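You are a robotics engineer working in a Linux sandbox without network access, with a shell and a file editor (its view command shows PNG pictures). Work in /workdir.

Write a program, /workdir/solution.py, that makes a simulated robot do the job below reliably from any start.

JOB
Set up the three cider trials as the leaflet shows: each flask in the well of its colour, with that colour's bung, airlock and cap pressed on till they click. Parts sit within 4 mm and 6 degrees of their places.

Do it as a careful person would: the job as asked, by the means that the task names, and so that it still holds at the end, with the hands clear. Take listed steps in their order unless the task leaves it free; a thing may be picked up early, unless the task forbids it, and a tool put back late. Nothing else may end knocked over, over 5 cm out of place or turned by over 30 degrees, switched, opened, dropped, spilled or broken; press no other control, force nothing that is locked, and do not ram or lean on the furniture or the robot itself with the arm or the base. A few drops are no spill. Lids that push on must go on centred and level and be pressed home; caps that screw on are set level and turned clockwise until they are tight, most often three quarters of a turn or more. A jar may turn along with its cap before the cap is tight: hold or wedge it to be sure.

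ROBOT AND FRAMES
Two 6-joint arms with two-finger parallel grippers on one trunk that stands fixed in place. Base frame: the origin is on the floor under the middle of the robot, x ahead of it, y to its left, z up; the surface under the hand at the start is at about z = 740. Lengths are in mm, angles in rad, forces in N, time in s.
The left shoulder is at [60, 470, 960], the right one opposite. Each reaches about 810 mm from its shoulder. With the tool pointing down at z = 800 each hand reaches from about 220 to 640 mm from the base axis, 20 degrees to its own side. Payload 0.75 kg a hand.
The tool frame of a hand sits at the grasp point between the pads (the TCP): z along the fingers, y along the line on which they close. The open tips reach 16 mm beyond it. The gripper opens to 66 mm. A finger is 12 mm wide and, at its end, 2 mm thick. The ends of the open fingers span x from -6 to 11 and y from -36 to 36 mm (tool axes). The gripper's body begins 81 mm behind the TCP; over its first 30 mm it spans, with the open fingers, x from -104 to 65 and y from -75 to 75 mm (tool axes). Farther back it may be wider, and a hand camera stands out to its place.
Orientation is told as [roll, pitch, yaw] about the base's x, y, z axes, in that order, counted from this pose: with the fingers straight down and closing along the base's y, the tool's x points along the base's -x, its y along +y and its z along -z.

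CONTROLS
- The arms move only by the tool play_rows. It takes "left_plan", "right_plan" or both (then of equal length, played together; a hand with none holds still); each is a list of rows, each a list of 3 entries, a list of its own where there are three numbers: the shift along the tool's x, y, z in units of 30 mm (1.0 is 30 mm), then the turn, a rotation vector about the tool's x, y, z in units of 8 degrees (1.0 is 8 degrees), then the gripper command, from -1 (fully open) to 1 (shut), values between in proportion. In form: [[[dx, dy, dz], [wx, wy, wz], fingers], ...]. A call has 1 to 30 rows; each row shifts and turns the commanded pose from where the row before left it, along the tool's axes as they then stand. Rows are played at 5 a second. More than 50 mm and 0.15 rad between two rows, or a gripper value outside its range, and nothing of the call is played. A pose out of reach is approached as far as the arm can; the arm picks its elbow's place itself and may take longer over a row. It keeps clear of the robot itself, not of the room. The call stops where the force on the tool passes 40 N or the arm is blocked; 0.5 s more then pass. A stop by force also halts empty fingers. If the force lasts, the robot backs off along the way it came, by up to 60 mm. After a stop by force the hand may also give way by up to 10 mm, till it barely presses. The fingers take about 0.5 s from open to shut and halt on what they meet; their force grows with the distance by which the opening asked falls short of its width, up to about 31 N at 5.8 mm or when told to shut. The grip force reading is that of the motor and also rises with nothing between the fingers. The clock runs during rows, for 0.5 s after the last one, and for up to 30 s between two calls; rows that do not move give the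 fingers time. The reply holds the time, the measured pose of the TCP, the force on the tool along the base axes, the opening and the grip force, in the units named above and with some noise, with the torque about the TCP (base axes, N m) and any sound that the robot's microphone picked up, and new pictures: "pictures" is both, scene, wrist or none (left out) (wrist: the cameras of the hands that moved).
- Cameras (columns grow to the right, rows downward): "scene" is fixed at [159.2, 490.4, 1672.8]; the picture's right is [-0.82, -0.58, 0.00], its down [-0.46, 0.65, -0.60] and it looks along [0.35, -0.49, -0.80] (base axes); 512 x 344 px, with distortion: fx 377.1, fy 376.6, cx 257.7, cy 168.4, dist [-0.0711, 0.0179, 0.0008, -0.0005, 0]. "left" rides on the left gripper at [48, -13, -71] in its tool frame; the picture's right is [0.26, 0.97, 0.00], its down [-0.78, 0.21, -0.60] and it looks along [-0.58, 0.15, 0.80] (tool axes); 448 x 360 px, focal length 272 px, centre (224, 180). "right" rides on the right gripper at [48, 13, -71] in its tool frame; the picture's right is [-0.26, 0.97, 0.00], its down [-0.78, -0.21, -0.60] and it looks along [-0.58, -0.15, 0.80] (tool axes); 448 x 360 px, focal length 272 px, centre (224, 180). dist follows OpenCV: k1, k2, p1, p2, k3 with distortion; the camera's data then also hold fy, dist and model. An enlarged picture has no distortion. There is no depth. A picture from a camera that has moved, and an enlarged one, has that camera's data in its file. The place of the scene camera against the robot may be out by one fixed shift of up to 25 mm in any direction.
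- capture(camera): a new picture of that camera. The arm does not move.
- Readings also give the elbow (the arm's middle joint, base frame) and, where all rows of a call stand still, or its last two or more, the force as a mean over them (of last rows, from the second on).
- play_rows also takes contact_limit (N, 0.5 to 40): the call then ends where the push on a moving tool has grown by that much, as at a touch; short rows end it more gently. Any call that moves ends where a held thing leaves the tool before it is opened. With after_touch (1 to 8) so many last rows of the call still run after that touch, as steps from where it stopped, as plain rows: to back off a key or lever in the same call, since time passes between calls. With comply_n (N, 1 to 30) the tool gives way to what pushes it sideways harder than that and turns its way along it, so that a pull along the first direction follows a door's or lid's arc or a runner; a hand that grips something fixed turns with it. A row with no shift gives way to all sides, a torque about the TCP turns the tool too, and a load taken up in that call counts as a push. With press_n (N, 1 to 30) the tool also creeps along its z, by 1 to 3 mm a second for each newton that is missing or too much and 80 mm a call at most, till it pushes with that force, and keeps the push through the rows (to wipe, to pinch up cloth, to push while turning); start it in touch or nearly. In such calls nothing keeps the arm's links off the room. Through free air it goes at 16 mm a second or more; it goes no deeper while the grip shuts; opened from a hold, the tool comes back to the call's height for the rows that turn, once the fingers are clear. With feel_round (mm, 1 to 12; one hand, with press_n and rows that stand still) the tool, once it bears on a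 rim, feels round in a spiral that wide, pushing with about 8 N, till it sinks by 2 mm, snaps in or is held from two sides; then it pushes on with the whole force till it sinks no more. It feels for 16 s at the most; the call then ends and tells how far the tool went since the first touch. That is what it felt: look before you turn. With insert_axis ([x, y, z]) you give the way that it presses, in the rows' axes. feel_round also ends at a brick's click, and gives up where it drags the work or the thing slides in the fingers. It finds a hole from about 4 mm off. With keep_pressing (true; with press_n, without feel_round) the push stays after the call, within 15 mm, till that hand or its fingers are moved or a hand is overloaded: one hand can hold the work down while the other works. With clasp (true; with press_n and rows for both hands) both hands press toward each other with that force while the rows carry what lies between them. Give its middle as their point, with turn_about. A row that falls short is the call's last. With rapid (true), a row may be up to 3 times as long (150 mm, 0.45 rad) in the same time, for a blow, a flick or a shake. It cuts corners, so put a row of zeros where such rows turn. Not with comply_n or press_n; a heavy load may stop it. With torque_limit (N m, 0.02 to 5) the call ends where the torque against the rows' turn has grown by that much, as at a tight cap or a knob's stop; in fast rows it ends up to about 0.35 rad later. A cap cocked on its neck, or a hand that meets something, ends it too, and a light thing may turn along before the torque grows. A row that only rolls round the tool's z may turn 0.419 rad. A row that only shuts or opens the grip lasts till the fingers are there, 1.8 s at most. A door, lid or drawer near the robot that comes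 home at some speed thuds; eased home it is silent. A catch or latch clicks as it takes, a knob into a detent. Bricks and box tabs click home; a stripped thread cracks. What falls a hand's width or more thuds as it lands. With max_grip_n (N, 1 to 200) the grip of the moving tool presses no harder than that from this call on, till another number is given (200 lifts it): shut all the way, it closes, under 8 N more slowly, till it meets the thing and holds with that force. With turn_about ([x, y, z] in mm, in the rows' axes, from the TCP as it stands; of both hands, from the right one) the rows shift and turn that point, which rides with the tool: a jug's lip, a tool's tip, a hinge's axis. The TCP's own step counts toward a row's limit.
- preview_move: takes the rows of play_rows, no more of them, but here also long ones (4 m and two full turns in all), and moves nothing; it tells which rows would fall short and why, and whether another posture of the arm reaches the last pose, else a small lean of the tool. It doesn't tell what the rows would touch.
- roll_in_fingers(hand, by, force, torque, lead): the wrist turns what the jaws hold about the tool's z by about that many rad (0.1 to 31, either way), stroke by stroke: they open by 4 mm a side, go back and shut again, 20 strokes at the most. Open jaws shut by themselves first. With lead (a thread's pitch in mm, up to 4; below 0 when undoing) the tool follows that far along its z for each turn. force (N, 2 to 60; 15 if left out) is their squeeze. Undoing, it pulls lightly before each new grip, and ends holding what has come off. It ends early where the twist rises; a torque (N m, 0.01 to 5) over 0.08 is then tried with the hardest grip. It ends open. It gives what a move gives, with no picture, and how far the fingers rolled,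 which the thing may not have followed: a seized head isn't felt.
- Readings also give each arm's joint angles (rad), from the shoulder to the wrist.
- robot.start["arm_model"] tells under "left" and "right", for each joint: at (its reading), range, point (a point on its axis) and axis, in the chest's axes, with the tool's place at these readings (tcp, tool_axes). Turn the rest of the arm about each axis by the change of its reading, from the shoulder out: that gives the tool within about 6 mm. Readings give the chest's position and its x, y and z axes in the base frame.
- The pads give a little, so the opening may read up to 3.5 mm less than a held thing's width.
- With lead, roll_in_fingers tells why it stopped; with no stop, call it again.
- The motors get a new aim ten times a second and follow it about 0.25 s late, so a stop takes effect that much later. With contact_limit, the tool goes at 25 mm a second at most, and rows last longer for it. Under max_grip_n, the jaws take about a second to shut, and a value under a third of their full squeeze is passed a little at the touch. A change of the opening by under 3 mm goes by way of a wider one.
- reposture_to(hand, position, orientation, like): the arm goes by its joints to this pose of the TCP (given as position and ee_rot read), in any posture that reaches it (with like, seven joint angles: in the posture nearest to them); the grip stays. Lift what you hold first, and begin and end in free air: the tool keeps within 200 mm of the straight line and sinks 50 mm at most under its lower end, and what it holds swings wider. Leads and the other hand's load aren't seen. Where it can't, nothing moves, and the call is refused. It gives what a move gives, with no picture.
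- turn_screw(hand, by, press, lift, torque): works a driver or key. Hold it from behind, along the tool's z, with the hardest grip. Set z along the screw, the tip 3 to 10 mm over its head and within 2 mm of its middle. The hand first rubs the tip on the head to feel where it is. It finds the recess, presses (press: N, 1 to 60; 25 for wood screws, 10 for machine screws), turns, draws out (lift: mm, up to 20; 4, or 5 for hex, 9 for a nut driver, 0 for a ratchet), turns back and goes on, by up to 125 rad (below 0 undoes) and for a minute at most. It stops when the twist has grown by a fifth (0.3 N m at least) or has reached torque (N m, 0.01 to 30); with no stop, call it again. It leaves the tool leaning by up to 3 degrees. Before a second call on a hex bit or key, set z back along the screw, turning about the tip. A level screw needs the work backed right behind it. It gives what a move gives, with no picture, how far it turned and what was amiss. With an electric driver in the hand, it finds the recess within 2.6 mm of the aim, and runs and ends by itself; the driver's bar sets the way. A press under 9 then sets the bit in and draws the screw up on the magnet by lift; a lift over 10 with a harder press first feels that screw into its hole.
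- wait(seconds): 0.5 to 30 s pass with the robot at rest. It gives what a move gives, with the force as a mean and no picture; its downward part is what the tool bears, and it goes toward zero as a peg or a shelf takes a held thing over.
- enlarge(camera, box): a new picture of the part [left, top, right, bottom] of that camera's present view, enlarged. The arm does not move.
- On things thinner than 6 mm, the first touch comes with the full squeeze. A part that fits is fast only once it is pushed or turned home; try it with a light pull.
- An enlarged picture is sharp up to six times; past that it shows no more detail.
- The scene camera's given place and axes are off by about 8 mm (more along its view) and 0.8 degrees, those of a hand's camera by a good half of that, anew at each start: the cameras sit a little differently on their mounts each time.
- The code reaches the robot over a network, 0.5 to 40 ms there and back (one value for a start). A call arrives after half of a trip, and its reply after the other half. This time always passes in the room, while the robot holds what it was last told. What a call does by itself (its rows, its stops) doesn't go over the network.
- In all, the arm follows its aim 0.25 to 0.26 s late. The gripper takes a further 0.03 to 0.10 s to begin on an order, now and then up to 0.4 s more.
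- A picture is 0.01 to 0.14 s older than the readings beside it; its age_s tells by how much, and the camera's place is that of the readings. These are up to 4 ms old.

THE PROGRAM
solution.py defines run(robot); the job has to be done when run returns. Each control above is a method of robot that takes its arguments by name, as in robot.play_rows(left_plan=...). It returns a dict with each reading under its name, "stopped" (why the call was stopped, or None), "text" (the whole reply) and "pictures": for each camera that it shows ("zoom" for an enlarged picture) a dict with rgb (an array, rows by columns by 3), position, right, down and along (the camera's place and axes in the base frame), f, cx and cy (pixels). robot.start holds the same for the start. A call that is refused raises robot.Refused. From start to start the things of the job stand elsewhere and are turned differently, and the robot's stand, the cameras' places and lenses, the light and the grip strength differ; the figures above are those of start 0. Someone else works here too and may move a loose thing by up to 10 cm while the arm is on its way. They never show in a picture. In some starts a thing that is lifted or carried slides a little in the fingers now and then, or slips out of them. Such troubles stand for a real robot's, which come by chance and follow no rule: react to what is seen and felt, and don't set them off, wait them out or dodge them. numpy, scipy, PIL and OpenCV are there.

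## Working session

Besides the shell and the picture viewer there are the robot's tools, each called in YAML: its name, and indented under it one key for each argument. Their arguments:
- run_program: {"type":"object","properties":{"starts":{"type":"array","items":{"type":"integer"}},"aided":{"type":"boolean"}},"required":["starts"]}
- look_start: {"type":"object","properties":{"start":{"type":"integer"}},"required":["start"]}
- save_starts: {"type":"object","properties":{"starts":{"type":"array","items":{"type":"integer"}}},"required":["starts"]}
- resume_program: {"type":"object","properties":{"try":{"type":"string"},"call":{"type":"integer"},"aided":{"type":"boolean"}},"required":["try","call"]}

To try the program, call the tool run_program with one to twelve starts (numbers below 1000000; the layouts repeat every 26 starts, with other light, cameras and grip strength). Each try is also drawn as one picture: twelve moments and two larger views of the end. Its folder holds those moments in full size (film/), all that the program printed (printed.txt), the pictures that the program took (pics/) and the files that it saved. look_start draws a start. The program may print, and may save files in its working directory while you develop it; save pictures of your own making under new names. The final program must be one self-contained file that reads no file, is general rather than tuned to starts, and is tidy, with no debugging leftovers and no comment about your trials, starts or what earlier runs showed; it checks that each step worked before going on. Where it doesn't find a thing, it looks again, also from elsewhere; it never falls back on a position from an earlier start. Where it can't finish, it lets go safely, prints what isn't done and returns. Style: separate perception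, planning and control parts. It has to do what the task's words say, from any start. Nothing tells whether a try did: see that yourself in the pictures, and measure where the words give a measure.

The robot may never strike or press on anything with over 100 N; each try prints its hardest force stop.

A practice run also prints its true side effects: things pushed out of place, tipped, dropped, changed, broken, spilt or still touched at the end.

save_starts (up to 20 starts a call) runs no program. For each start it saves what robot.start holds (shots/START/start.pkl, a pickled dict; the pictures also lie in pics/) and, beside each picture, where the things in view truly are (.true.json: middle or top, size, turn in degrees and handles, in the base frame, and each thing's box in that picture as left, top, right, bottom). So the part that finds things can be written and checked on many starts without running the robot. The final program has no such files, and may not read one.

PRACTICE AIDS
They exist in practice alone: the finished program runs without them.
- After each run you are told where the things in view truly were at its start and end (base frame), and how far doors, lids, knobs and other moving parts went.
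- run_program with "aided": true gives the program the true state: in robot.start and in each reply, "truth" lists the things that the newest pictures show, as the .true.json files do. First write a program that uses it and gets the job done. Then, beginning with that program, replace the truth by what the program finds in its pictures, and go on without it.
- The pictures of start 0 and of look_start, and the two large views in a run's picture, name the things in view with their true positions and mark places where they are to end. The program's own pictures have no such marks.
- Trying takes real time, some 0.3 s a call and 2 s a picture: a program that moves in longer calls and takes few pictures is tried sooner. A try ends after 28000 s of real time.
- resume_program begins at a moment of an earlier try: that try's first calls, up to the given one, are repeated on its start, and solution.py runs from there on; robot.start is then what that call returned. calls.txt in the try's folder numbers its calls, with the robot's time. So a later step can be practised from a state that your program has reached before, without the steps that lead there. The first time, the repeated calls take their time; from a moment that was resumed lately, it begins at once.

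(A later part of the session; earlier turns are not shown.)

```bash
cd /workdir; cat src/d_planning.py | tail -n +331
```

```text
    # ---- taking things to their places

    def site_of(self, thing, room, **options):
        return Site(self.world, thing.kind, self.world.pose(thing), room, **options)

    def seat_site(self, thing, room):
        return Site(self.world, thing.kind, self.world.seat(thing), room, pressing=True)

    def direct_transfer(self, thing, room):
        """The best way straight to the seat, and whether it is so good that none by the table can be better."""
        seat = self.seat_site(thing, room)
        direct, ideal = best_transfer(self.site_of(thing, room), seat), best_transfer(seat)
        return direct, not ideal or bool(direct) and direct.cost < ideal.cost + self.DETOUR_COST

    def pick_up(self, thing):
        """The easiest way to take a thing, whatever the grip; or None."""
        room = self.room(without=[thing])
        plain = best_transfer(self.site_of(thing, room, grips=[
            grip for grip in GRIPS[thing.kind] if thing.kind not in LYING_KINDS or abs(grip.pose[2, 2]) < 0.7]))
        if plain and plain.cost < 1.5:
            return plain
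        site = self.site_of(thing, room, grips=makeshift_grips(thing.kind), least_clearance=-7.0, floor=0.0)
        return best_transfer(site, limit=plain.cost if plain else np.inf) or plain

    def next_transfer(self, thing):
        """The thing's way to its seat, or the first part of a better one by a spot on the table."""
        direct, good = self.direct_transfer(thing, self.room(without=[thing]))
        if good:
            return direct
        first = self.pick_up(thing)
        if first and direct:
            limit = direct.cost - first.cost - 2
            return first if self.best_spot(thing, first.take.hand, first.take.grip, limit) else direct
        return first

    def next_to_move(self, parts):
        """The easiest to take of those parts that would be awkward later, and of those that crowd them."""
        parts = [part for part in parts if part.place == "table" and self.world.things["well", part.colour].place]

        @functools.cache
        def cost(part):
            transfer = self.pick_up(part)
            return transfer.cost if transfer else np.inf

        awkward = [part for part in parts if not self.direct_transfer(part, self.later_room(part))[1]]
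        cramped = [transform(self.world.pose(part), part.shape.skin) for part in awkward if cost(part) > 3]
        crowding = [part for part in parts if any(Room(self.world.solids_of(part)).gap(skin) < 25 for skin in cramped)]
        return min(awkward + crowding, key=cost, default=None)

    def free_spots(self, thing, room):
        """Resting poses on the table in front of the rack and beside it, and how crowded each one is."""
        middle = self.world.pose(self.world.things["well", thing.colour])[:3, 3]
        azimuths = np.arange(0, 2 * np.pi, 30 * DEG) if thing.kind in LYING_KINDS else [0.0]
        step = 50 if thing.kind in LYING_KINDS else 30
        for x, y in itertools.product(np.arange(270, middle[0] + 100, step), np.arange(-480, 481, step)):
            for azimuth in azimuths:
                pose = resting_pose(thing.kind, (x, y), azimuth)
                gap = room.gap(transform(pose, thing.shape.skin))
                if gap > 14:
                    yield pose, max(45 - gap, 0) / 20

    def best_spot(self, thing, hand, grip, limit=np.inf):
        """The stance in which to leave a thing on the table for the best way on to its seat; or None."""
        now, later = self.room(without=[thing]), self.later_room(thing)
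        seat, options, best = self.seat_site(thing, later), [], None
        for pose, crowding in self.free_spots(thing, Room(now.solids + later.solids)):
            spot = Site(self.world, thing.kind, pose, now, [grip], spins=range(0, 360, 10), floor=-5.0)
            if np.isfinite(spot.bounds(hand)[0]):
                again = Site(self.world, thing.kind, pose, later, spins=[-90] if is_lying(pose) else range(0, 360, 15))
                onward = min(transfer_bounds(again, seat)[0][0], self.DEAD_END)
                options.append((crowding + spot.bounds(hand)[0] + onward, crowding, spot, again))
        for bound, crowding, spot, again in sorted(options, key=lambda option: option[0])[:80]:
            if bound < limit - (0.3 if best else 0) and (stance := spot.stance(hand, 0)):
                onward = best_transfer(again, seat, limit=self.DEAD_END)
                cost = crowding + stance.cost + (onward.cost if onward else self.DEAD_END)
                if cost < limit:
                    best, limit = stance, cost
        return best

    def put_away(self, thing):
        """The best stance in which to leave a held thing on the table, as it lies in the fingers; or None."""
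        width = self.world.arms[thing.place].state.opening + 2
        grip = Grip(inverse(self.world.local_pose(thing)), (width, width), min(width + 2 * FINGER_GAP, FULL_OPENING))
        return self.best_spot(thing, thing.place, grip)

    # ---- paths

    def drawn_in(self, flask):
        """Where a hand must first slide a flask that stands too far out for the shoulder to lift it; or None."""
        arm, room = self.world.arms[flask.place], self.room()
        tool, skin = shifted(arm.tool(), 3 * UP), self.world.carried_skin(flask.place)
        inward = azimuth_of(arm.kinematics.shoulder - tool[:3, 3])
        for length, turn in itertools.product(range(0, 161, 10), np.array([0, 25, -25, 50, -50]) * DEG):
            way = shifted(tool, np.outer(np.linspace(0.3, 1, 4) * length, turn_z(inward + turn)[:, 0]))
            if arm.kinematics.gravity(arm.kinematics.solve(way[-1]), flask.shape.mass)[1] < MOST_TORQUE - 0.1:
                if length == 0 or all(room.gap(transform(pose, skin)) > 5 for pose in way):
                    return way[-1] if length else None
        return None

    def route(self, hand, goal):
        """The legs of a free path to the goal, or None."""
        room = self.room(arm=other(hand))
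        return Roadmap(self.world, hand, room, goal, 0).path() or Roadmap(self.world, hand, room, goal, 70).path()

    def parking(self, hand):
        tool = make_pose([330, 500 * SIDE[hand], 1060], leaning(0, 0))
        return self.world.arms[hand].kinematics.solve(tool)

    def is_clear(self, hand):
        arm = self.world.arms[hand]
        q = arm.kinematics.solve(arm.tool())
        return self.room().clearance(arm.kinematics, q, arm.state.opening, self.world.carried_skin(hand)) > 16

    def in_the_way(self, hand, q, other_arm=None):
        """Whether the other arm is close to this posture of the hand."""
        other_arm = other_arm or Room(self.world.arm_solids(other(hand)))
        elbow, wrist, _, tool = self.world.arms[hand].kinematics.links(q)
        return min(other_arm.gap(transform(tool, OPEN_HAND_SKIN)),
                   other_arm.gap(np.linspace(elbow, wrist, 8), 100) - FOREARM_RADIUS) < 50

    # ---- looking

    def views_of(self, hand, centre, distance):
        """Poses of the tool with the centre in the camera's view, and the lines of sight."""
        azimuth, tilt, flip, aim, length = (values.ravel() for values in np.meshgrid(
            np.arange(0, 360, 15) * DEG, np.arange(-30, 61, 15) * DEG, (0, np.pi),
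            np.array([18, 33, 46]) * DEG, distance * np.array([0.85, 1, 1.3, 1.7, 2.2])))
        axes = turn_z(azimuth) @ turn_y(-tilt) @ FINGERS_DOWN @ turn_z(flip)
        eye = self.world.arms[hand].mount()[:3, 3]
        local = np.column_stack([-np.sin(aim), np.full(len(aim), -eye[1] / 110), np.cos(aim)])
        sight_lines = np.einsum("nij,nj->ni", axes, local) * length[:, None]
        tools = make_pose(centre - sight_lines - axes @ eye, axes)
        reached = np.isfinite(self.world.arms[hand].posture(tools)[:, 0])
        return tools[reached], sight_lines[reached]

    def rough_shares(self, thing, scene, eyes):
        """About how much of a thing the scene lets one see from each eye."""
        marks = np.vstack(thing.shape.marks)
        probes = transform(self.world.pose(thing), marks[np.linspace(0, len(marks) - 1, 9).astype(int)])
        return 1 - np.mean([np.any([solid.hides(probe, eyes, 0) for solid in scene.solids], axis=0)
                            for probe in probes], axis=0)

    def path_to_view(self, hand, things, near=None, across=None, elevations=(15, 75), distance=150):
        """A path to a posture from which the hand's camera sees the things, or None: close to the posture
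        near, from about the given distance, and if it can, square to the level direction across."""
        world, arm = self.world, self.world.arms[hand]
        centre = np.mean([world.mark_centre(thing) for thing in things], axis=0)
        tools, sight_lines = self.views_of(hand, centre, distance)
        postures, lengths = arm.posture(tools), np.linalg.norm(sight_lines, axis=1)
        elevation = np.arcsin(-sight_lines[:, 2] / lengths) / DEG
        cost = 0.3 * np.abs(postures - (arm.state.q if near is None else near)) @ [2, 2, 2, 1, 1, 0.7]
        cost += 0.3 * arm.kinematics.strain(postures, False) + 0.7 * lengths / distance
        cost += np.maximum(elevations[0] - elevation, elevation - elevations[1]).clip(0) / 8
        if across is not None:
            cost += 5 * (sight_lines @ across / lengths) ** 2

        def with_shares(cost, shares):
            return cost + 5 * np.sum(np.maximum(0.9 - np.array(shares), 0), axis=0)

        scenes = [world.scene_for(thing, hand) for thing in things]
        hopes = with_shares(cost, [self.rough_shares(*pair, centre - sight_lines) for pair in zip(things, scenes)])
        room, other_arm = self.room(), Room(world.arm_solids(other(hand)))
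        free = (i for i in np.argsort(hopes) if not self.in_the_way(hand, postures[i], other_arm)
                and room.clearance(arm.kinematics, postures[i], arm.state.opening) > 18)
        views = []
        for i in itertools.islice(free, 120):
            shares = [world.share_in_sight(thing, hand, tools[i], scene=scene) for thing, scene in zip(things, scenes)]
            if min(shares) > 0.35:
                views.append((with_shares(cost[i], shares), i))
            if len(views) > 20:
                break
        paths = (self.route(hand, postures[i]) for _, i in sorted(views)[:8])
        return next(filter(None, paths), None)

    def window(self, hand, points):
        """The part of the camera's view to enlarge for these points, or None if that gains little."""
        arm = self.world.arms[hand]
        pixels = arm.lens.project(arm.camera(), points).clip(0, arm.lens.size)
        half = max((np.ptp(pixels, axis=0) / arm.lens.size).max(), 1 / 6) * arm.lens.size / 2
        if half[0] > 0.35 * arm.lens.size[0]:
            return None
        middle = ((pixels.min(axis=0) + pixels.max(axis=0)) / 2).clip(half, arm.lens.size - half)
        return [int(round(value)) for value in (*(middle - half), *(middle + half))]


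class Search:
    """Chooses views of the table by the chance that they show the things that are missing."""

    CELLS = box(np.arange(215, 800, 25), np.arange(-675, 676, 25), (TABLE + 10,))

    def __init__(self, planner, things):
        self.planner, self.world = planner, planner.world
        self.chances = {}
        for thing in things:
            chance = np.ones(len(self.CELLS))
            if thing.base is not None:
                chance += 100 * np.exp(-0.5 * (np.linalg.norm(self.CELLS - thing.last_seen, axis=1) / 90) ** 2)
            self.chances[thing] = np.outer((0, 1) if thing.kind == "flask" else (1, 0.2), chance / chance.sum())
        self.views = []
        for hand, arm in self.world.arms.items():
            for x, y, z, turn, tilt in itertools.product(
                    range(240, 561, 80), range(-20, 621, 80), (1000, 1060), (-50, -25, 0, 25, 50), (-15, 5, 25)):
                position = np.array([x, y * SIDE[hand], z])
                azimuth = azimuth_of(position - arm.kinematics.shoulder) + turn * DEG
                tool = make_pose(position, leaning(azimuth, tilt * DEG))
                q = arm.posture(tool)
                if arm.kinematics.strain(q, False) < 1.2:
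                    self.views.append((hand, q, self.quality(hand, tool, [])))

    def quality(self, hand, tool, solids):
        """How well each cell is seen from above, as small parts need, and from the side, as flasks do."""
        arm = self.world.arms[hand]
        camera = tool @ arm.mount()
        eye = camera[:3, 3]
        seen = arm.lens.contains(arm.lens.project(camera, self.CELLS), 25)
        for solid in finger_solids(tool, FULL_OPENING) + solids:
            seen[seen] = ~solid.hides(eye, self.CELLS[seen], 4)
        distance = np.linalg.norm(self.CELLS - eye, axis=1)
        steepness = (eye[2] - self.CELLS[:, 2]) / distance
        return seen * np.array([np.clip((620 - distance) / 200, 0, 1) * (steepness > 0.55),
                                np.clip((800 - distance) / 250, 0, 1) * np.clip((0.82 - steepness) / 0.1, 0, 1)])

    def next_view(self, hands):
        """The hand and the posture that promise most, or None when little is left to see."""
        chance = sum(chance for thing, chance in self.chances.items() if not thing.place)
        count = sum(not thing.place for thing in self.chances)

        def promise(hand, q, quality):
            return (chance * quality).sum() / count / (1 + 0.12 * np.abs(q - self.world.arms[hand].state.q).sum())

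        room, options = self.planner.room(), []
        for hand, q, _ in sorted((view for view in self.views if view[0] in hands), key=lambda v: -promise(*v))[:40]:
            kinematics = self.world.arms[hand].kinematics
            if room.clearance(kinematics, q, FULL_OPENING) > 25:
                options.append((hand, q, self.quality(hand, kinematics.forward(q), room.solids[len(ROBOT_BODY):])))
        best = max(options, key=lambda option: promise(*option), default=None)
        if best is None or promise(*best) < 0.0015:
            return None
        self.views = [view for view in self.views if view[1] is not best[1]]
        for chance in self.chances.values():
            chance *= 1 - 0.75 * best[2]
        return best[:2]
```

```bash
cd /workdir; cat src/e_control.py src/g_job.py
```

```text
# ======================================================================================
# Control
# ======================================================================================

class Setback(Exception):
    """A step did not work out; it may be tried again."""


class Arm:
    """Moves one arm. Its aim, the commanded posture, runs ahead of the joints by their sag and friction."""

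    OWN_SAG = np.array([0, 3.6, 1.5, 28, 5.9, 0]) * 1e-3
    LOAD_SAG = np.array([0, 4.7, 6.0, 60, 19, 0]) * 1e-3
    FRICTION = np.array([4.5, 1.3, 3.3, 1.3, 1.5, 4.0]) * 1e-3
    FRICTION_PER_TORQUE = np.array([0, 1.6, 0.7, 0, 0, 0]) * 1e-3

    def __init__(self, robot, hand):
        self.robot, self.world, self.hand = robot, robot.world, hand
        self.model = self.world.arms[hand]
        self.kinematics = self.model.kinematics
        self.aim, self.borne, self.fingers = None, 0.0, -1.0

    @property
    def q(self):
        return self.model.state.q

    @property
    def opening(self):
        return self.model.state.opening

    def read(self, reply):
        q = self.kinematics.solve(read_pose(reply, self.hand))
        rough = self.kinematics.from_reading(reply[f"{self.hand}_joint angles"])
        if not np.abs(q - rough).max() < 0.03:
            q = rough
        if self.aim is None:
            self.aim = self.aim_at_rest(q, self.borne)
        self.model.take(ArmState(q, reply[f"{self.hand}_opening"], self.kinematics.gravity(q, self.borne)))

    # ---- the joints' softness

    def aim_at_rest(self, q, load):
        """The aim that would hold the posture if there were no friction."""
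        own = self.kinematics.gravity(q, 0.0)
        return q - self.OWN_SAG * own - self.LOAD_SAG * (self.kinematics.gravity(q, load) - own)

    def friction(self, q):
        """How far the aim must run ahead of each joint before that moves."""
        return self.FRICTION + self.FRICTION_PER_TORQUE * np.abs(self.kinematics.gravity(q, self.borne))

    def lag(self):
        return self.aim - self.aim_at_rest(self.q, self.borne)

    # ---- rows

    def row(self, step=np.eye(4)):
        return [(step[:3, 3] / 30).tolist(), (rotation_vector(step) / (8 * DEG)).round(8).tolist(), self.fingers]

    def rows_through(self, aims):
        poses, rows = self.kinematics.forward(aims), []
        for before, after in zip(poses, poses[1:]):
            step = inverse(before) @ after
            parts = int(max(norm(step[:3, 3]) / 48, norm(rotation_vector(step)) / 0.145)) + 1
            stations = [blend(before, after, share) for share in np.linspace(0, 1, parts + 1)]
            rows += [self.row(inverse(a) @ b) for a, b in zip(stations, stations[1:])]
        return rows + [self.row()]

    def play(self, aims):
        """Takes the aim through these, and notices if the arm is stopped or a held thing is gone."""
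        aims = np.array([self.aim, *aims])
        if np.isnan(aims).any():
            raise Setback(f"the {self.hand} hand cannot reach that far")
        rows = self.rows_through(aims)
        for part in np.array_split(np.arange(len(rows)), -(-len(rows) // 30)):
            reply = self.robot.call("play_rows", **{f"{self.hand}_plan": [rows[i] for i in part]}, pictures="none")
            held = self.world.held_by(self.hand)
            if held and self.opening < 3:
                self.world.lost(held)
                self.borne, self.aim = 0.0, self.aim_at_rest(self.q, 0.0)
                raise Setback(f"the {held} slipped out of the fingers")
            if reply["stopped"]:
                self.aim = self.aim_at_rest(self.q, self.borne)
                raise Setback(f"the {self.hand} hand was stopped: {reply['stopped']}")
        self.aim = aims[-1]

    def set_opening(self, opening):
        self.fingers = float(np.clip(1 - 2 * opening / FULL_OPENING, -1, 1))
        self.play([])

    # ---- moves by the joints

    def without_turn(self, aims, point):
        """Aims with the tool's axes as they are commanded now, which take the point where the given ones do."""
        axes = self.kinematics.forward(self.aim)[:3, :3]
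        _, wrists, _, tools = self.kinematics.links(np.array(aims))
        poses = make_pose(wrists + self.kinematics.hand * axes[:, 2], axes)
        return self.kinematics.solve(shifted(poses, transform(tools[-1], point) - transform(poses[-1], point)))

    def follow(self, path, push=None, point=None):
        """Goes through joint readings: in free air, or in touch and bearing down with the push.

        If only a point of the tool matters, the rows are mere shifts, which repeat far better than turns.
        """
        lag, aims = self.lag(), []
        self.borne = self.world.load(self.hand) - (push or 0) / GRAVITY
        for before, q in zip([self.q, *path], path):
            lag = np.clip(lag + 6 * (q - before), -self.friction(q), self.friction(q))
            aims.append(self.aim_at_rest(q, self.borne) + lag)
        self.play(aims if point is None else self.without_turn(aims, point))
        if push is None:
            # A joint that has just run trails by its friction, any other by no more; the rest is the model's error.
            friction = self.friction(self.q)
            lag = np.where(np.abs(lag) > 0.9 * friction, lag, self.lag().clip(-friction, friction))
            self.aim = self.aim_at_rest(self.q, self.borne) + lag

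    def paced(self, start, poses, pace):
        """Joint readings from the start through true poses, at most pace mm apart, eased in and out."""
        corners = np.vstack([start, self.model.reading_for(np.array(poses), self.world.load(self.hand))])
        if np.isnan(corners).any():
            raise Setback(f"the {self.hand} hand cannot reach that far")
        effort = np.cumsum([0, *(self.kinematics.efforts(corners, lever=300) + 1e-6)])
        count = int(effort[-1] / pace) + 1
        speed = np.convolve(np.ones(count), np.ones(3 if count > 2 else 1))
        stations = np.cumsum(speed) / speed.sum() * effort[-1]
        return [*np.column_stack([np.interp(stations, effort, joint) for joint in corners.T])]

    def travel(self, legs):
        """Goes along the legs of a path; each is a row of true postures."""
        path, pace = [self.q], 30 if self.world.held_by(self.hand) else 45
        for leg in legs:
            path += self.paced(path[-1], self.kinematics.forward(leg[1:]), pace)
        self.follow(path[1:])

    def slide(self, goal, push=None):
        """Goes straight to a true pose."""
        start = self.model.tool()
        count = int(norm(goal[:3, 3] - start[:3, 3]) / 25) + 1
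        poses = [blend(start, goal, (i + 1) / count) for i in range(count)]
        self.follow(self.paced(self.q, poses, pace=12), push)

    def back_out(self, distance):
        """Raises the open hand along its pads."""
        self.get_to(backed_out(self.model.tool(), distance))

    def rise(self, height):
        self.get_to(shifted(self.model.tool(), UP * height))

    def get_to(self, goal):
        """Slides to a pose, and once more if a push that was left over has used up much of the way."""
        self.slide(goal)
        if norm(goal[:3, 3] - self.model.tool()[:3, 3]) > 12:
            self.slide(goal)

    def relax(self):
        """Stops pushing and stops bearing, and stays where it is."""
        self.borne = 0.0
        self.play([self.aim_at_rest(self.q, 0.0)])

    # ---- fine moves

    def unturned(self, goal, point):
        """The tool with its axes as they are, and with one of its points where the goal has it."""
        tool = self.model.tool()
        return shifted(tool, transform(goal, point) - transform(tool, point))

    def shift(self, goal, point, push):
        """Takes a point of the tool to where the goal has it."""
        self.follow(self.paced(self.q, [self.unturned(goal, point)], pace=12), push, point)

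    def run_in(self, goal):
        """The shift to a pose a little above the goal, from which waist, shoulder and elbow all have
        some way to run, the last two in the sense in which they would go on downwards."""
        size = 2.0 if self.borne > 0.2 else 1.0
        starts = shifted(backed_out(goal, 6 * size), circle(2.2 * size, 0, 24))
        q = self.kinematics.solve(goal)
        strokes = ((q - self.kinematics.solve(starts)) / self.friction(q))[:, :3]
        strokes *= np.sign(q - self.kinematics.solve(shifted(goal, UP)))[:3] * [0, 1, 1] + [1, 0, 0]
        strokes[:, 0] = np.abs(strokes[:, 0])
        return starts[np.nan_to_num(strokes.min(axis=1), nan=-9).argmax(), :3, 3] - goal[:3, 3]

    def settle(self, goal, point, tolerance):
        """Comes down to a true pose till a point of the tool is within the tolerance of its place there.

        Each try takes the same run-in, so that friction holds the joints back alike and the miss can be made good.
        """
        run_in = self.run_in(goal)
        if norm(rotation_vector(goal @ inverse(self.model.tool()))) > 2 * DEG:
            self.slide(shifted(goal, run_in))
        for attempt in range(4):
            end, path = self.unturned(goal, point), [self.q]
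            for share in (1, 1, 0.6, 0.25, 0):
                path += self.paced(path[-1], [shifted(end, share * run_in)], pace=12)
            self.follow(path[1:], point=point)
            miss = transform(goal, point) - transform(self.model.tool(), point)
            if norm(miss / tolerance) < 1 or attempt and miss[2] < -5:
                break
        if norm(miss / tolerance) > 2.5:
            raise Setback(f"the {self.hand} hand does not get where it is sent")


class Robot:
    """The two arms and their cameras; every reply goes into the world model."""

    def __init__(self, robot, world):
        self.robot, self.world = robot, world
        self.arms = {hand: Arm(self, hand) for hand in HANDS}
        self.read(robot.start)

    def read(self, reply):
        for hand, arm in self.arms.items():
            if f"{hand}_position" in reply:
                arm.read(reply)
        if re.search("snap|click", str(reply.get("heard"))):
            self.world.heard_click()

    def call(self, control, **arguments):
        try:
            reply = getattr(self.robot, control)(**arguments)
        except self.robot.Refused as refusal:
            raise Setback(f"{control} was refused: {refusal}") from refusal
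        self.read(reply)
        return reply

    def picture(self, hand, window=None):
        """A new picture of a hand's camera, or an enlarged one of a window of its view."""
        if window is None:
            data = self.call("capture", camera=hand)["pictures"][hand]
        else:
            data = self.call("enlarge", camera=hand, box=window)["pictures"]["zoom"]
        return Picture(hand, data, {name: arm.state for name, arm in self.world.arms.items()})
# ======================================================================================
# The job
# ======================================================================================

class Job:
    """The leaflet's steps: all flasks, then all bungs, all airlocks and all caps."""

    TRIES = 7

    def __init__(self, robot):
        self.skills = Skills(robot)
        self.world, self.planner = self.skills.world, self.skills.planner
        self.steps = [self.world.things[kind, colour] for kind in STACK for colour in COLOURS]
        self.brought_forward, self.reasons = set(), {}

    def do(self):
        self.persist(self.skills.survey)
        for thing in self.steps:
            if thing.kind == "flask":
                self.clear_the_way()
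            if self.world.support(thing).place == "stack":
                self.persist(self.install, thing)

    def clear_the_way(self):
        """Moves those parts that would be awkward to take once the stacks stand."""
        while part := self.planner.next_to_move([p for p in self.world.known(*PARTS) if p not in self.brought_forward]):
            self.brought_forward.add(part)
            self.persist(self.bring_forward, part)

    def persist(self, action, *things):
        """Repeats an action till it goes through, or gives it up."""
        for _ in range(self.TRIES):
            try:
                return action(*things)
            except Setback as setback:
                self.reasons.update(dict.fromkeys(things, str(setback)))
                for hand in HANDS:
                    with contextlib.suppress(Setback):
                        self.back_off(hand)

    def attempt(self, skill, thing, stance):
        """Uses a skill in a stance; if that goes wrong, later plans will rather choose another one."""
        try:
            skill(thing, stance)
        except Setback:
            self.world.mishaps.append(stance.tool)
            raise

    def back_off(self, hand):
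        """Lifts a hand that is close to anything, without pulling out what has clicked home."""
        arm, held = self.skills.arms[hand], self.world.held_by(hand)
        if held and held.clicked:
            arm.relax()
            self.skills.let_go(held, "stack", arm.opening + 2 * FINGER_GAP)
        if not self.planner.is_clear(hand):
            arm.rise(45)
        if not held and arm.opening < FULL_OPENING - 3:
            arm.set_opening(FULL_OPENING)

    def empty_hands(self):
        for thing in filter(None, map(self.world.held_by, HANDS)):
            stance = self.planner.put_away(thing)
            if not stance:
                raise Setback(f"there is no place to leave the {thing}")
            self.attempt(self.skills.set_down, thing, stance)

    def bring_forward(self, part):
        """Moves a part to a spot where it will be easy to take once the stacks stand."""
        if part.place not in HANDS:
            self.empty_hands()
            if transfer := self.skills.approach(part, self.planner.pick_up):
                self.attempt(self.skills.take, part, transfer.take)
        self.empty_hands()

    def install(self, thing):
        """Takes a thing to its seat, by way of the table if it needs another hand or grip."""
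        for _ in range(4):
            self.empty_hands()
            if thing.place == "stack":
                return
            transfer = self.skills.approach(thing, self.planner.next_transfer)
            if not transfer:
                break
            self.attempt(self.skills.take, thing, transfer.take)
            if transfer.bring:
                return self.attempt(self.skills.put_home, thing, transfer.bring)
        raise Setback(f"no hand can bring the {thing} to its place")

    def finish(self):
        """Takes the hands away and tells what is not done."""
        self.persist(self.empty_hands)
        for hand in HANDS:
            with contextlib.suppress(Setback):
                self.skills.park(hand)
        undone = [thing for thing in self.steps if thing.place != "stack"]
        for thing in undone:
            print(f"Not done: the {thing} is not in place; {self.reasons.get(thing, 'what it goes on is not there')}.")
        if not undone:
            print("The three trials are set up.")


def run(robot):
    job = Job(robot)
    try:
        job.do()
    finally:
        job.finish()
```

```bash
cd /workdir; cat src/f_skills.py; cat dev/rec.py dev/full.py dev/old.py
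```

```text
class Skills:
    """What the hands can do: go somewhere, look, search, take a thing, set it down, press it home."""

    PUSHES = {"flask": (0, 0, 0, 0, 7), "part": (0, 0, 2, 4, 7, 10, 13, 16, 20, 24)}
    MOUTH_TOLERANCE = np.array([1.1, 1.1, 2.5])

    def __init__(self, robot):
        self.world = World(robot.start)
        self.robot = Robot(robot, self.world)
        self.planner = Planner(self.world)
        self.arms = self.robot.arms

    # ---- moving

    def go(self, hand, q):
        """Takes an arm to a posture on a free path; the other arm gives way if it must."""
        path = None if self.planner.in_the_way(hand, q) else self.planner.route(hand, q)
        if path is None:
            self.park(other(hand))
            path = self.planner.route(hand, q)
        self.travel(hand, path)

    def park(self, hand):
        """Takes an arm out of the way; if the other one bars that, the other one goes first."""
        parking = self.planner.parking(hand)
        if np.abs(self.arms[hand].q - parking).max() > 0.15:
            path = self.planner.route(hand, parking)
            if path is None:
                self.travel(other(hand), self.planner.route(other(hand), self.planner.parking(other(hand))))
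            self.travel(hand, path or self.planner.route(hand, parking))

    def travel(self, hand, path):
        if path is None:
            raise Setback(f"the {hand} hand has no free path")
        self.arms[hand].travel(path)

    # ---- looking

    def look_closely(self, hand, things, margin=9):
        """Takes a picture that is enlarged around the things; tells which of them were seen."""
        marks = np.vstack([transform(self.world.pose(thing), mark) for thing in things for mark in thing.shape.marks])
        window = self.planner.window(hand, (marks[:, None] + box(*[(-margin, margin)] * 3)).reshape(-1, 3))
        return self.world.observe(self.robot.picture(hand, window), things)

    def look_around(self, hand):
        """Takes a whole picture, and a closer one of each patch that may be a missing thing."""
        picture = self.robot.picture(hand)
        seen = self.world.observe(picture)
        for thing in [thing for thing in seen if not thing.place and thing.kind in STACK]:
            for hint in self.world.candidates(thing, picture)[:1]:
                window = self.planner.window(hand, transform(hint.pose, thing.shape.skin * 1.5))
                if window and hint.match > 0.45:
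                    seen.update(self.world.observe(self.robot.picture(hand, window), [thing]))
        return seen

    def survey(self):
        """Calibrates the cameras and finds the rack, the leaflet and the loose things."""
        for hand in HANDS:
            self.arms[hand].set_opening(FULL_OPENING)
            self.park(hand)
        search, pictures = Search(self.planner, list(self.world.things.values())), []
        for hand in HANDS:
            for _ in range(6):
                self.go(*search.next_view([hand]))
                pictures.append(self.robot.picture(hand))
            self.world.calibrate_camera([picture for picture in pictures if picture.hand == hand])
        wells = [self.world.things["well", colour] for colour in COLOURS]
        self.world.review(pictures * 2, wells)
        self.world.locate_leaflet(pictures)
        while not (self.world.leaflet and all(well.place for well in wells)) and (view := search.next_view(HANDS)):
            self.go(*view)
            pictures.append(self.robot.picture(view[0]))
            self.world.observe(pictures[-1], wells)
            self.world.locate_leaflet(pictures)
        for well in self.world.known("well"):
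            well.place = "stack"
        self.world.review(pictures)
        self.search(search)

    def search(self, search):
        """Looks from one new place after another till nothing is missing or nothing is left unseen."""
        while any(not thing.place for thing in search.chances) and (view := search.next_view(HANDS)):
            self.go(*view)
            self.look_around(view[0])

    def find(self, thing):
        """Searches for the thing if it is missing, and for any flask that could be knocked over."""
        missing = [t for t in self.world.things.values()
                   if not t.place and (t is thing or t.kind == "flask" and t.last_seen is not None)]
        if missing:
            self.search(Search(self.planner, missing))
        if not thing.place:
            raise Setback(f"the {thing} is nowhere to be seen")

    # ---- taking

    def approach(self, thing, plan):
        """Looks at the thing with the hand that is to take it, and plans anew from what it sees."""
        checked_by = None
        for _ in range(6):
            self.find(thing)
            transfer = plan(thing)
            if not transfer or transfer.take.hand == checked_by:
                return transfer
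            hand, q = transfer.take.hand, transfer.take.q
            if self.planner.in_the_way(hand, q):
                self.park(other(hand))
            view = dict(elevations=(25, 50), distance=230) if thing.kind == "flask" else dict(elevations=(45, 85))
            path = self.planner.path_to_view(hand, [thing], q, **view)
            if path:
                self.travel(hand, path)
                seen = self.look_around(hand)[thing]
                if thing.place and not (self.look_closely(hand, [thing])[thing] or seen):
                    self.world.lost(thing)
            checked_by = hand if thing.place else None
        raise Setback(f"the {thing} could not be made out")

    def take(self, thing, stance):
        """Comes down on the thing, grips it and lifts it."""
        hand, arm = stance.hand, self.arms[stance.hand]
        first = self.world.pose(thing)

        def above(height):
            return backed_out(self.world.pose(thing) @ inverse(first) @ stance.tool, height)

        arm.set_opening(stance.opening)
        self.go(hand, arm.kinematics.solve(above(40)))
        self.make_sure_of(thing, hand, first)
        arm.slide(above(14))
        self.make_sure_of(thing, hand, first)
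        arm.settle(above(0), TIP_CENTRE, np.array([2.0, 2.0, 1.8]))
        arm.set_opening(0)
        width = arm.opening
        if not stance.grip.widths[0] - 4.5 < width < stance.grip.widths[1] + 2.5:
            arm.set_opening(stance.opening)
            raise Setback(f"the fingers shut to {width:.0f} mm and not on the {thing}")
        self.world.grasped(thing, hand, stance.grip.square)
        if thing.kind == "flask" and (nearer := self.planner.drawn_in(thing)) is not None:
            arm.slide(nearer)
        arm.rise(45)

    def make_sure_of(self, thing, hand, pose):
        """A last look at a thing that is about to be taken."""
        if self.world.share_in_sight(thing, hand) > 0.3:
            seen = self.world.observe(self.robot.picture(hand), [thing])[thing]
            if seen is False or norm(self.world.pose(thing)[:3, 3] - pose[:3, 3]) > 10:
                raise Setback(f"the {thing} is not where it was")

    # ---- bringing

    def tool_for(self, thing, pose, height=0.0):
        """The tool's pose that puts a held thing's foot and axis that high over the pose, with the least turn."""
        now = self.world.pose(thing)
        goal = make_pose(pose[:3, 3] + UP * height, shortest_turn(now[:3, 2], pose[:3, 2]) @ now[:3, :3])
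        return goal @ inverse(self.world.local_pose(thing))

    def over_seat(self, thing, height):
        return self.tool_for(thing, self.world.seat(thing), height)

    def carry(self, thing, stance, height):
        """Brings a held thing to that height over the stance, and sees how it lies in the fingers."""
        hand = stance.hand
        self.go(hand, self.arms[hand].kinematics.solve(shifted(stance.tool, UP * height)))
        self.world.may_have_slid(thing, 2, 3 * DEG)
        if thing.kind in PARTS and self.world.share_in_sight(thing, hand) > 0.3:
            self.sight_held(hand, [thing])

    def sight_held(self, hand, things):
        """Looks at a held thing, the first one given, and more widely if it has slid."""
        if not self.look_closely(hand, things)[things[0]]:
            self.world.may_have_slid(things[0], 6, 10 * DEG)
            self.look_closely(hand, things, margin=25)

    def landmarks(self, thing):
        """A held thing, and the part of its stack that shows best where it is to go."""
        support = self.world.support(thing)
        return [thing, self.world.support(support) if support.kind == "airlock" else support]

    def watch(self, thing):
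        """Looks at a held thing and its stack from two sides with the other hand's camera."""
        watcher, pair, across = other(thing.place), self.landmarks(thing), None
        for _ in range(2):
            path = self.planner.path_to_view(watcher, pair, across=across, elevations=(10, 40), distance=250)
            if path is None:
                break
            self.travel(watcher, path)
            self.look_around(watcher)
            self.sight_held(watcher, pair)
            eye = self.arms[watcher].model.camera()[:3, 3]
            across = turn_z(azimuth_of(self.world.mark_centre(thing) - eye))[:, 0]

    def glance(self, thing):
        """One more look by the other hand's camera from where it is."""
        watcher = other(thing.place)
        if self.world.share_in_sight(thing, watcher) > 0.3:
            self.sight_held(watcher, self.landmarks(thing))

    def line_up(self, thing):
        """Brings a held thing's foot just over the mouth into which it is to go."""
        arm, depth = self.arms[thing.place], SEAT_DEPTH[thing.kind]
        arm.slide(self.over_seat(thing, depth + 16))
        self.watch(thing)
        arm.slide(self.over_seat(thing, depth + 9))
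        self.world.may_have_slid(thing, 0.5, 0.5 * DEG)
        self.glance(thing)
        arm.settle(self.over_seat(thing, depth + 4), self.world.local_pose(thing)[:3, 3], self.MOUTH_TOLERANCE)

    def press(self, thing):
        """Lowers a lined-up thing into its seat and bears down, harder and harder; tells whether it is home."""
        arm, depth = self.arms[thing.place], SEAT_DEPTH[thing.kind]
        for push in self.PUSHES["flask" if thing.kind == "flask" else "part"]:
            height = self.world.off_seat(thing)[2]
            if thing.clicked or height > depth - 3.5 and push > 2:
                break
            goal = self.over_seat(thing, max(height - 8, -1))
            if push == 0:
                arm.shift(goal, self.world.local_pose(thing)[:3, 3], push)
            else:
                arm.slide(goal, push)
        arm.relax()
        if thing.kind == "flask":
            self.world.may_have_slid(thing, 2, DEG)
            self.glance(thing)
            return self.world.off_seat(thing)[2] < 4
        self.world.may_have_shifted(thing.colour)
        return thing.clicked

    def put_home(self, thing, stance):
        """Puts a held thing into its seat and lets go of it there."""
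        depth = SEAT_DEPTH[thing.kind]
        self.carry(thing, stance, depth + 30)
        for _ in range(3):
            self.line_up(thing)
            if self.press(thing):
                return self.let_go(thing, "stack", stance.opening)
            self.arms[stance.hand].rise(depth + 16 - self.world.off_seat(thing)[2])
            self.world.may_have_slid(thing, 2, 3 * DEG)
        raise Setback(f"the {thing} does not go home")

    def set_down(self, thing, stance):
        """Leaves a held thing on the table."""
        arm = self.arms[stance.hand]
        self.carry(thing, stance, 40)
        arm.slide(self.tool_for(thing, stance.pose, 10))
        arm.slide(self.tool_for(thing, stance.pose, -2), push=1.5 + GRAVITY * thing.shape.mass)
        arm.relax()
        self.let_go(thing, "table", stance.opening)

    def let_go(self, thing, place, opening):
        arm = self.arms[thing.place]
        self.world.released(thing, place)
        arm.set_opening(opening)
        arm.back_out(45)
        arm.set_opening(FULL_OPENING)
import pickle, time
np.set_printoptions(suppress=True,precision=2,linewidth=200)
class Recorder:
    def __init__(s,robot):
        s._r=robot; s.start=robot.start; s.Refused=robot.Refused; s.log=[]; s.truth={}; s.f=open('log.pkl','wb'); s.add('start',{},robot.start); s.log[0]=('start',{},robot.start)
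    def add(s,name,k,r):
        for t in r.get('truth') or []: s.truth[t['name']]=t
        pickle.dump((name,k,r),s.f); s.f.flush(); s.log.append((name,None,None)); s.last=r if 'left_position' in r else s.last
    def __getattr__(s,name):
        def f(**k):
            r=getattr(s._r,name)(**k); s.add(name,k,r); return r
        return f
    def save(s): s.f.close()
NAMES={'sweet cider flask':('flask','red'),'sharp cider flask':('flask','green'),'bitter cider flask':('flask','blue'),'airlock stand':('stand','wood')}
for _k in ('bung','airlock','cap'):
    for _c in COLOURS: NAMES[f'{_c} {_k}']=(_k,_c)
def note(*a):
    print(*a,file=open('notes.txt','a'))
def errors(world,truth):
    out=[]
    for n,t in truth.items():
        if n not in NAMES: continue
        th=world.things[NAMES[n]]
        if not th.place: out.append(f'{th}:MISSING'); continue
        P=world.pose(th); c=transform(P,UP*th.shape.height/2); e=c-t['centre']; s=f'{th.colour[0]}{th.kind[0]}:{norm(e):.0f}'
        if th.kind=='airlock' and t['tilt']>45: s+=f'@{(azimuth_of(P[:3,2])/DEG-t["yaw"]+180)%180-90:.0f}'
        out.append(s)
    return ' '.join(out)
def freeze(o):
    "plain-data snapshot of a world"
    w=o
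    return dict(mishaps=list(w.mishaps),x=w.estimate.x.copy(),cov=w.estimate.cov.copy(),leaflet=None if w.leaflet is None else w.leaflet.corners,
        things={k:{a:b for a,b in vars(t).items()} for k,t in w.things.items()},
        arms={h:dict(gains=a.gains,state=dict(vars(a.state))) for h,a in w.arms.items()})
def thaw(w,d):
    w.estimate.x,w.estimate.cov=d['x'].copy(),d['cov'].copy(); w.leaflet=None if d['leaflet'] is None else Solid(d['leaflet'])
    w.mishaps=list(d.get('mishaps',[]))
    for k,t in d['things'].items(): vars(w.things[k]).update(t)
    for h,a in d['arms'].items(): w.arms[h].gains=a['gains']; w.arms[h].state=ArmState(**a['state'])
    return w
def rel_err(world,truth,thing):
    "estimated and true offset of a thing's middle from its support's"
    def name(t): return next((n for n,k in NAMES.items() if k==(t.kind,t.colour)),None)
    def mid(t): return transform(world.pose(t),UP*t.shape.height/2)
    s=world.support(thing); t=truth.get(name(thing)); u=truth.get(name(s))
    out=f'{thing}: est-true {mid(thing)-t["centre"]} tilt est {angle_between(world.pose(thing)[:3,2],UP)/DEG:.1f} true {t["tilt"]} over seat {world.pose(thing)[:3,3]-world.seat(thing)[:3,3]}' if t else ''
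    if t and u: out+=f' true rel {np.array(t["centre"])-u["centre"]} est rel {mid(thing)-mid(s)}'
    return out
def checkpoint(sk,robot,name,**extra):
    pickle.dump(dict(world=freeze(sk.world),arms={h:(a.aim,a.fingers,a.borne) for h,a in sk.arms.items()},start=vars(robot).get('first') or robot.log[0][2],**extra),open(f'cp_{name}.pkl','wb'))
    note('CHECKPOINT',name,'after call',len(robot.log)-1)
def trace(cls,name,fmt):
    f=getattr(cls,name)
    def g(s,*a,**k):
        r=f(s,*a,**k); note(f'[{len(REC.log)-1}]',fmt(s,r,*a,**k)); return r
    setattr(cls,name,g)
def off(s,goal):
    T=s.model.tool(); return f'{T[:3,3]-goal[:3,3]} {rotation_vector(T@inverse(goal))/DEG}'
def F(s): return np.array(REC.last[s.hand+'_force'])
trace(Arm,'slide',lambda s,r,goal,push=None,**k:f'slide {s.hand} off {off(s,goal)} F {F(s)} push {push}')
trace(Arm,'shift',lambda s,r,goal,point,push:f'slide {s.hand} off {transform(s.model.tool(),point)-transform(goal,point)} F {F(s)} push {push}')
trace(Arm,'travel',lambda s,r,ps,**k:f'travel {s.hand} n={len(ps)} to {s.model.tool()[:3,3].round()} z {s.model.tool()[:3,2]} off {off(s,s.kinematics.forward(ps[-1][-1]))}')
trace(Arm,'set_opening',lambda s,r,o,**k:f'open {s.hand} {o:.0f} -> {s.opening}')
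trace(Arm,'relax',lambda s,r:f'relax {s.hand} F {F(s)}')
_settle,_follow=Arm.settle,Arm.follow
def _n(s,goal,point,tol):
    def f(s,*a,**k):
        _follow(s,*a,**k); note(f'[{len(REC.log)-1}] settle {s.hand} miss {transform(s.model.tool(),point)-transform(goal,point)} F {F(s)} bend {s.q[2]-s.kinematics.crank:.2f}')
    Arm.follow=f
    try: _settle(s,goal,point,tol)
    finally: Arm.follow=_follow
Arm.settle=_n
trace(Skills,'look_closely',lambda s,r,h,ts,**k:f'close {h} '+' | '.join(f'{t}={v}' for t,v in r.items())+'  '+(rel_err(s.world,REC.truth,ts[0]) if ts[0].place and ts[0].kind in STACK and s.world.support(ts[0]).place else ''))
trace(Skills,'look_around',lambda s,r,h:f'around {h} '+' '.join(f'{t.colour[0]}{t.kind[0]}{"+" if v else "-"}' for t,v in r.items() if v is not None))
def resume(robot,path):
    cp=pickle.load(open(path,'rb'))
    now=robot.start; robot.first=cp['start']; robot.start=cp['start']
    sk=Skills(robot); thaw(sk.world,cp['world'])
    for h,(lag,f,*b) in cp['arms'].items(): sk.arms[h].aim,sk.arms[h].fingers,sk.arms[h].borne=lag,f,(b or [0.0])[0]
    robot.start=now; sk.robot.read(now)
    return sk,cp
def said(r):
    "the reply's text without the routine readings"
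    return ' / '.join(l for l in r['text'].split('\n') if not any(l.startswith(p) for p in ('left_','right_','chest','clock')))[:400]
_msure=Skills.make_sure_of
def _ms(s,t,h,pose):
    if t.kind=='flask' and FLASKPICS: s.robot.picture(h); note(f'[{len(REC.log)-1}] flaskpic {t}')
    return _msure(s,t,h,pose)
FLASKPICS=True
Skills.make_sure_of=_ms
import traceback
def wrap(cls,name,before=None,after=None):
    f=getattr(cls,name)
    def g(s,*a,**k):
        if before: before(s,*a,**k)
        try: r=f(s,*a,**k)
        except Setback as e:
            if not getattr(e,'noted',0): note(f'[{len(REC.log)-1}] SETBACK in {name}:',e); e.noted=1; STAT.append(f'{len(REC.log)-1}:{e}')
            raise
        if after: after(s,r,*a,**k)
        return r
    setattr(cls,name,g)
STAT=[]
def _inst(s,t):
    note(f'=== install {t} t={time.time()-T0:.0f}s'); checkpoint(s.skills,REC,f'{len(REC.log)-1}_{t.colour}_{t.kind}')
wrap(Job,'install',_inst); wrap(Job,'bring_forward',lambda s,t:(note(f'=== forward {t} t={time.time()-T0:.0f}s'),checkpoint(s.skills,REC,f'{len(REC.log)-1}_fw_{t.colour}_{t.kind}'))); wrap(Skills,'set_down',lambda s,t,st:(note(f'set_down {t} at {st.pose[:3,3].round()}'),STAT.append(f'relay {t.colour[0]}{t.kind[0]}')))
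wrap(Skills,'survey',None,lambda s,r:(note('survey',sum(n in('capture','enlarge') for n,_,_ in REC.log),f'{time.time()-T0:.0f}s',errors(s.world,REC.truth),s.world.leaflet is not None),checkpoint(s,REC,'survey')))
wrap(Skills,'take',lambda s,t,st:note(f'take {t} {st.hand} cost {st.cost:.2f} widths {np.array(st.grip.widths)} sq {st.grip.square} q {st.q} open {st.opening:.0f} at {st.pose[:3,3].round()} z {st.tool[:3,2]}'))
wrap(Skills,'put_home',lambda s,t,st:note(f'put_home {t} cost {st.cost:.2f} open {st.opening:.0f} z {st.tool[:3,2]}'))
wrap(Skills,'press',None,lambda s,r,t:(note(f'press {t} {r} {s.world.off_seat(t)}'),r or STAT.append(f'{len(REC.log)-1}:noclick {t}')))
trace(Robot,'call',lambda s,r,c,**k:'') if 0 else None
_call=Robot.call
def _c(s,c,**k):
    r=_call(s,c,**k)
    if r.get('heard') or r.get('stopped'): note(f'[{len(REC.log)-1}] heard {r.get("heard")} stopped {r.get("stopped")}')
    return r
Robot.call=_c
_run=run
def run(robot):
    global REC,T0
    REC=robot=Recorder(robot); T0=time.time()
    try: _run(robot)
    except Exception: note(traceback.format_exc()); STAT.append('CRASH')
    finally:
        print(f'{time.time()-T0:.0f}s',len(robot.log),'calls;',' | '.join(x[:48] for x in STAT)[:900])
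        note(f'END {time.time()-T0:.0f}s cpu {time.process_time():.0f}s',len(robot.log),'calls;',' | '.join(STAT)); robot.save()
# old(run, call, src): the state before that call (by the run's own code) thawed into the present code
import os
exec(open('/workdir/dev/replay.py').read())
exec('def freeze'+open('/workdir/dev/rec.py').read().split('def freeze')[1].split('def thaw')[0].replace('list(w.mishaps)',"list(getattr(w,'mishaps',[]))"))
_NS={}
def old(run,call,src,log=None):
    if src not in _NS:
        os.environ['SRC']=src; ns=_NS[src]={'__name__':'__main__'}; exec(open('/workdir/dev/replay.py').read(),ns)
    j,log=_NS[src]['replay'](run,call,log)
    job=Job(Replayer(log,call-1,10**6)); thaw(job.world,freeze(j.world))
    for h,a in j.skills.arms.items(): b=job.skills.arms[h]; b.aim,b.fingers,b.borne=a.aim,a.fingers,a.borne
    return job,log
```

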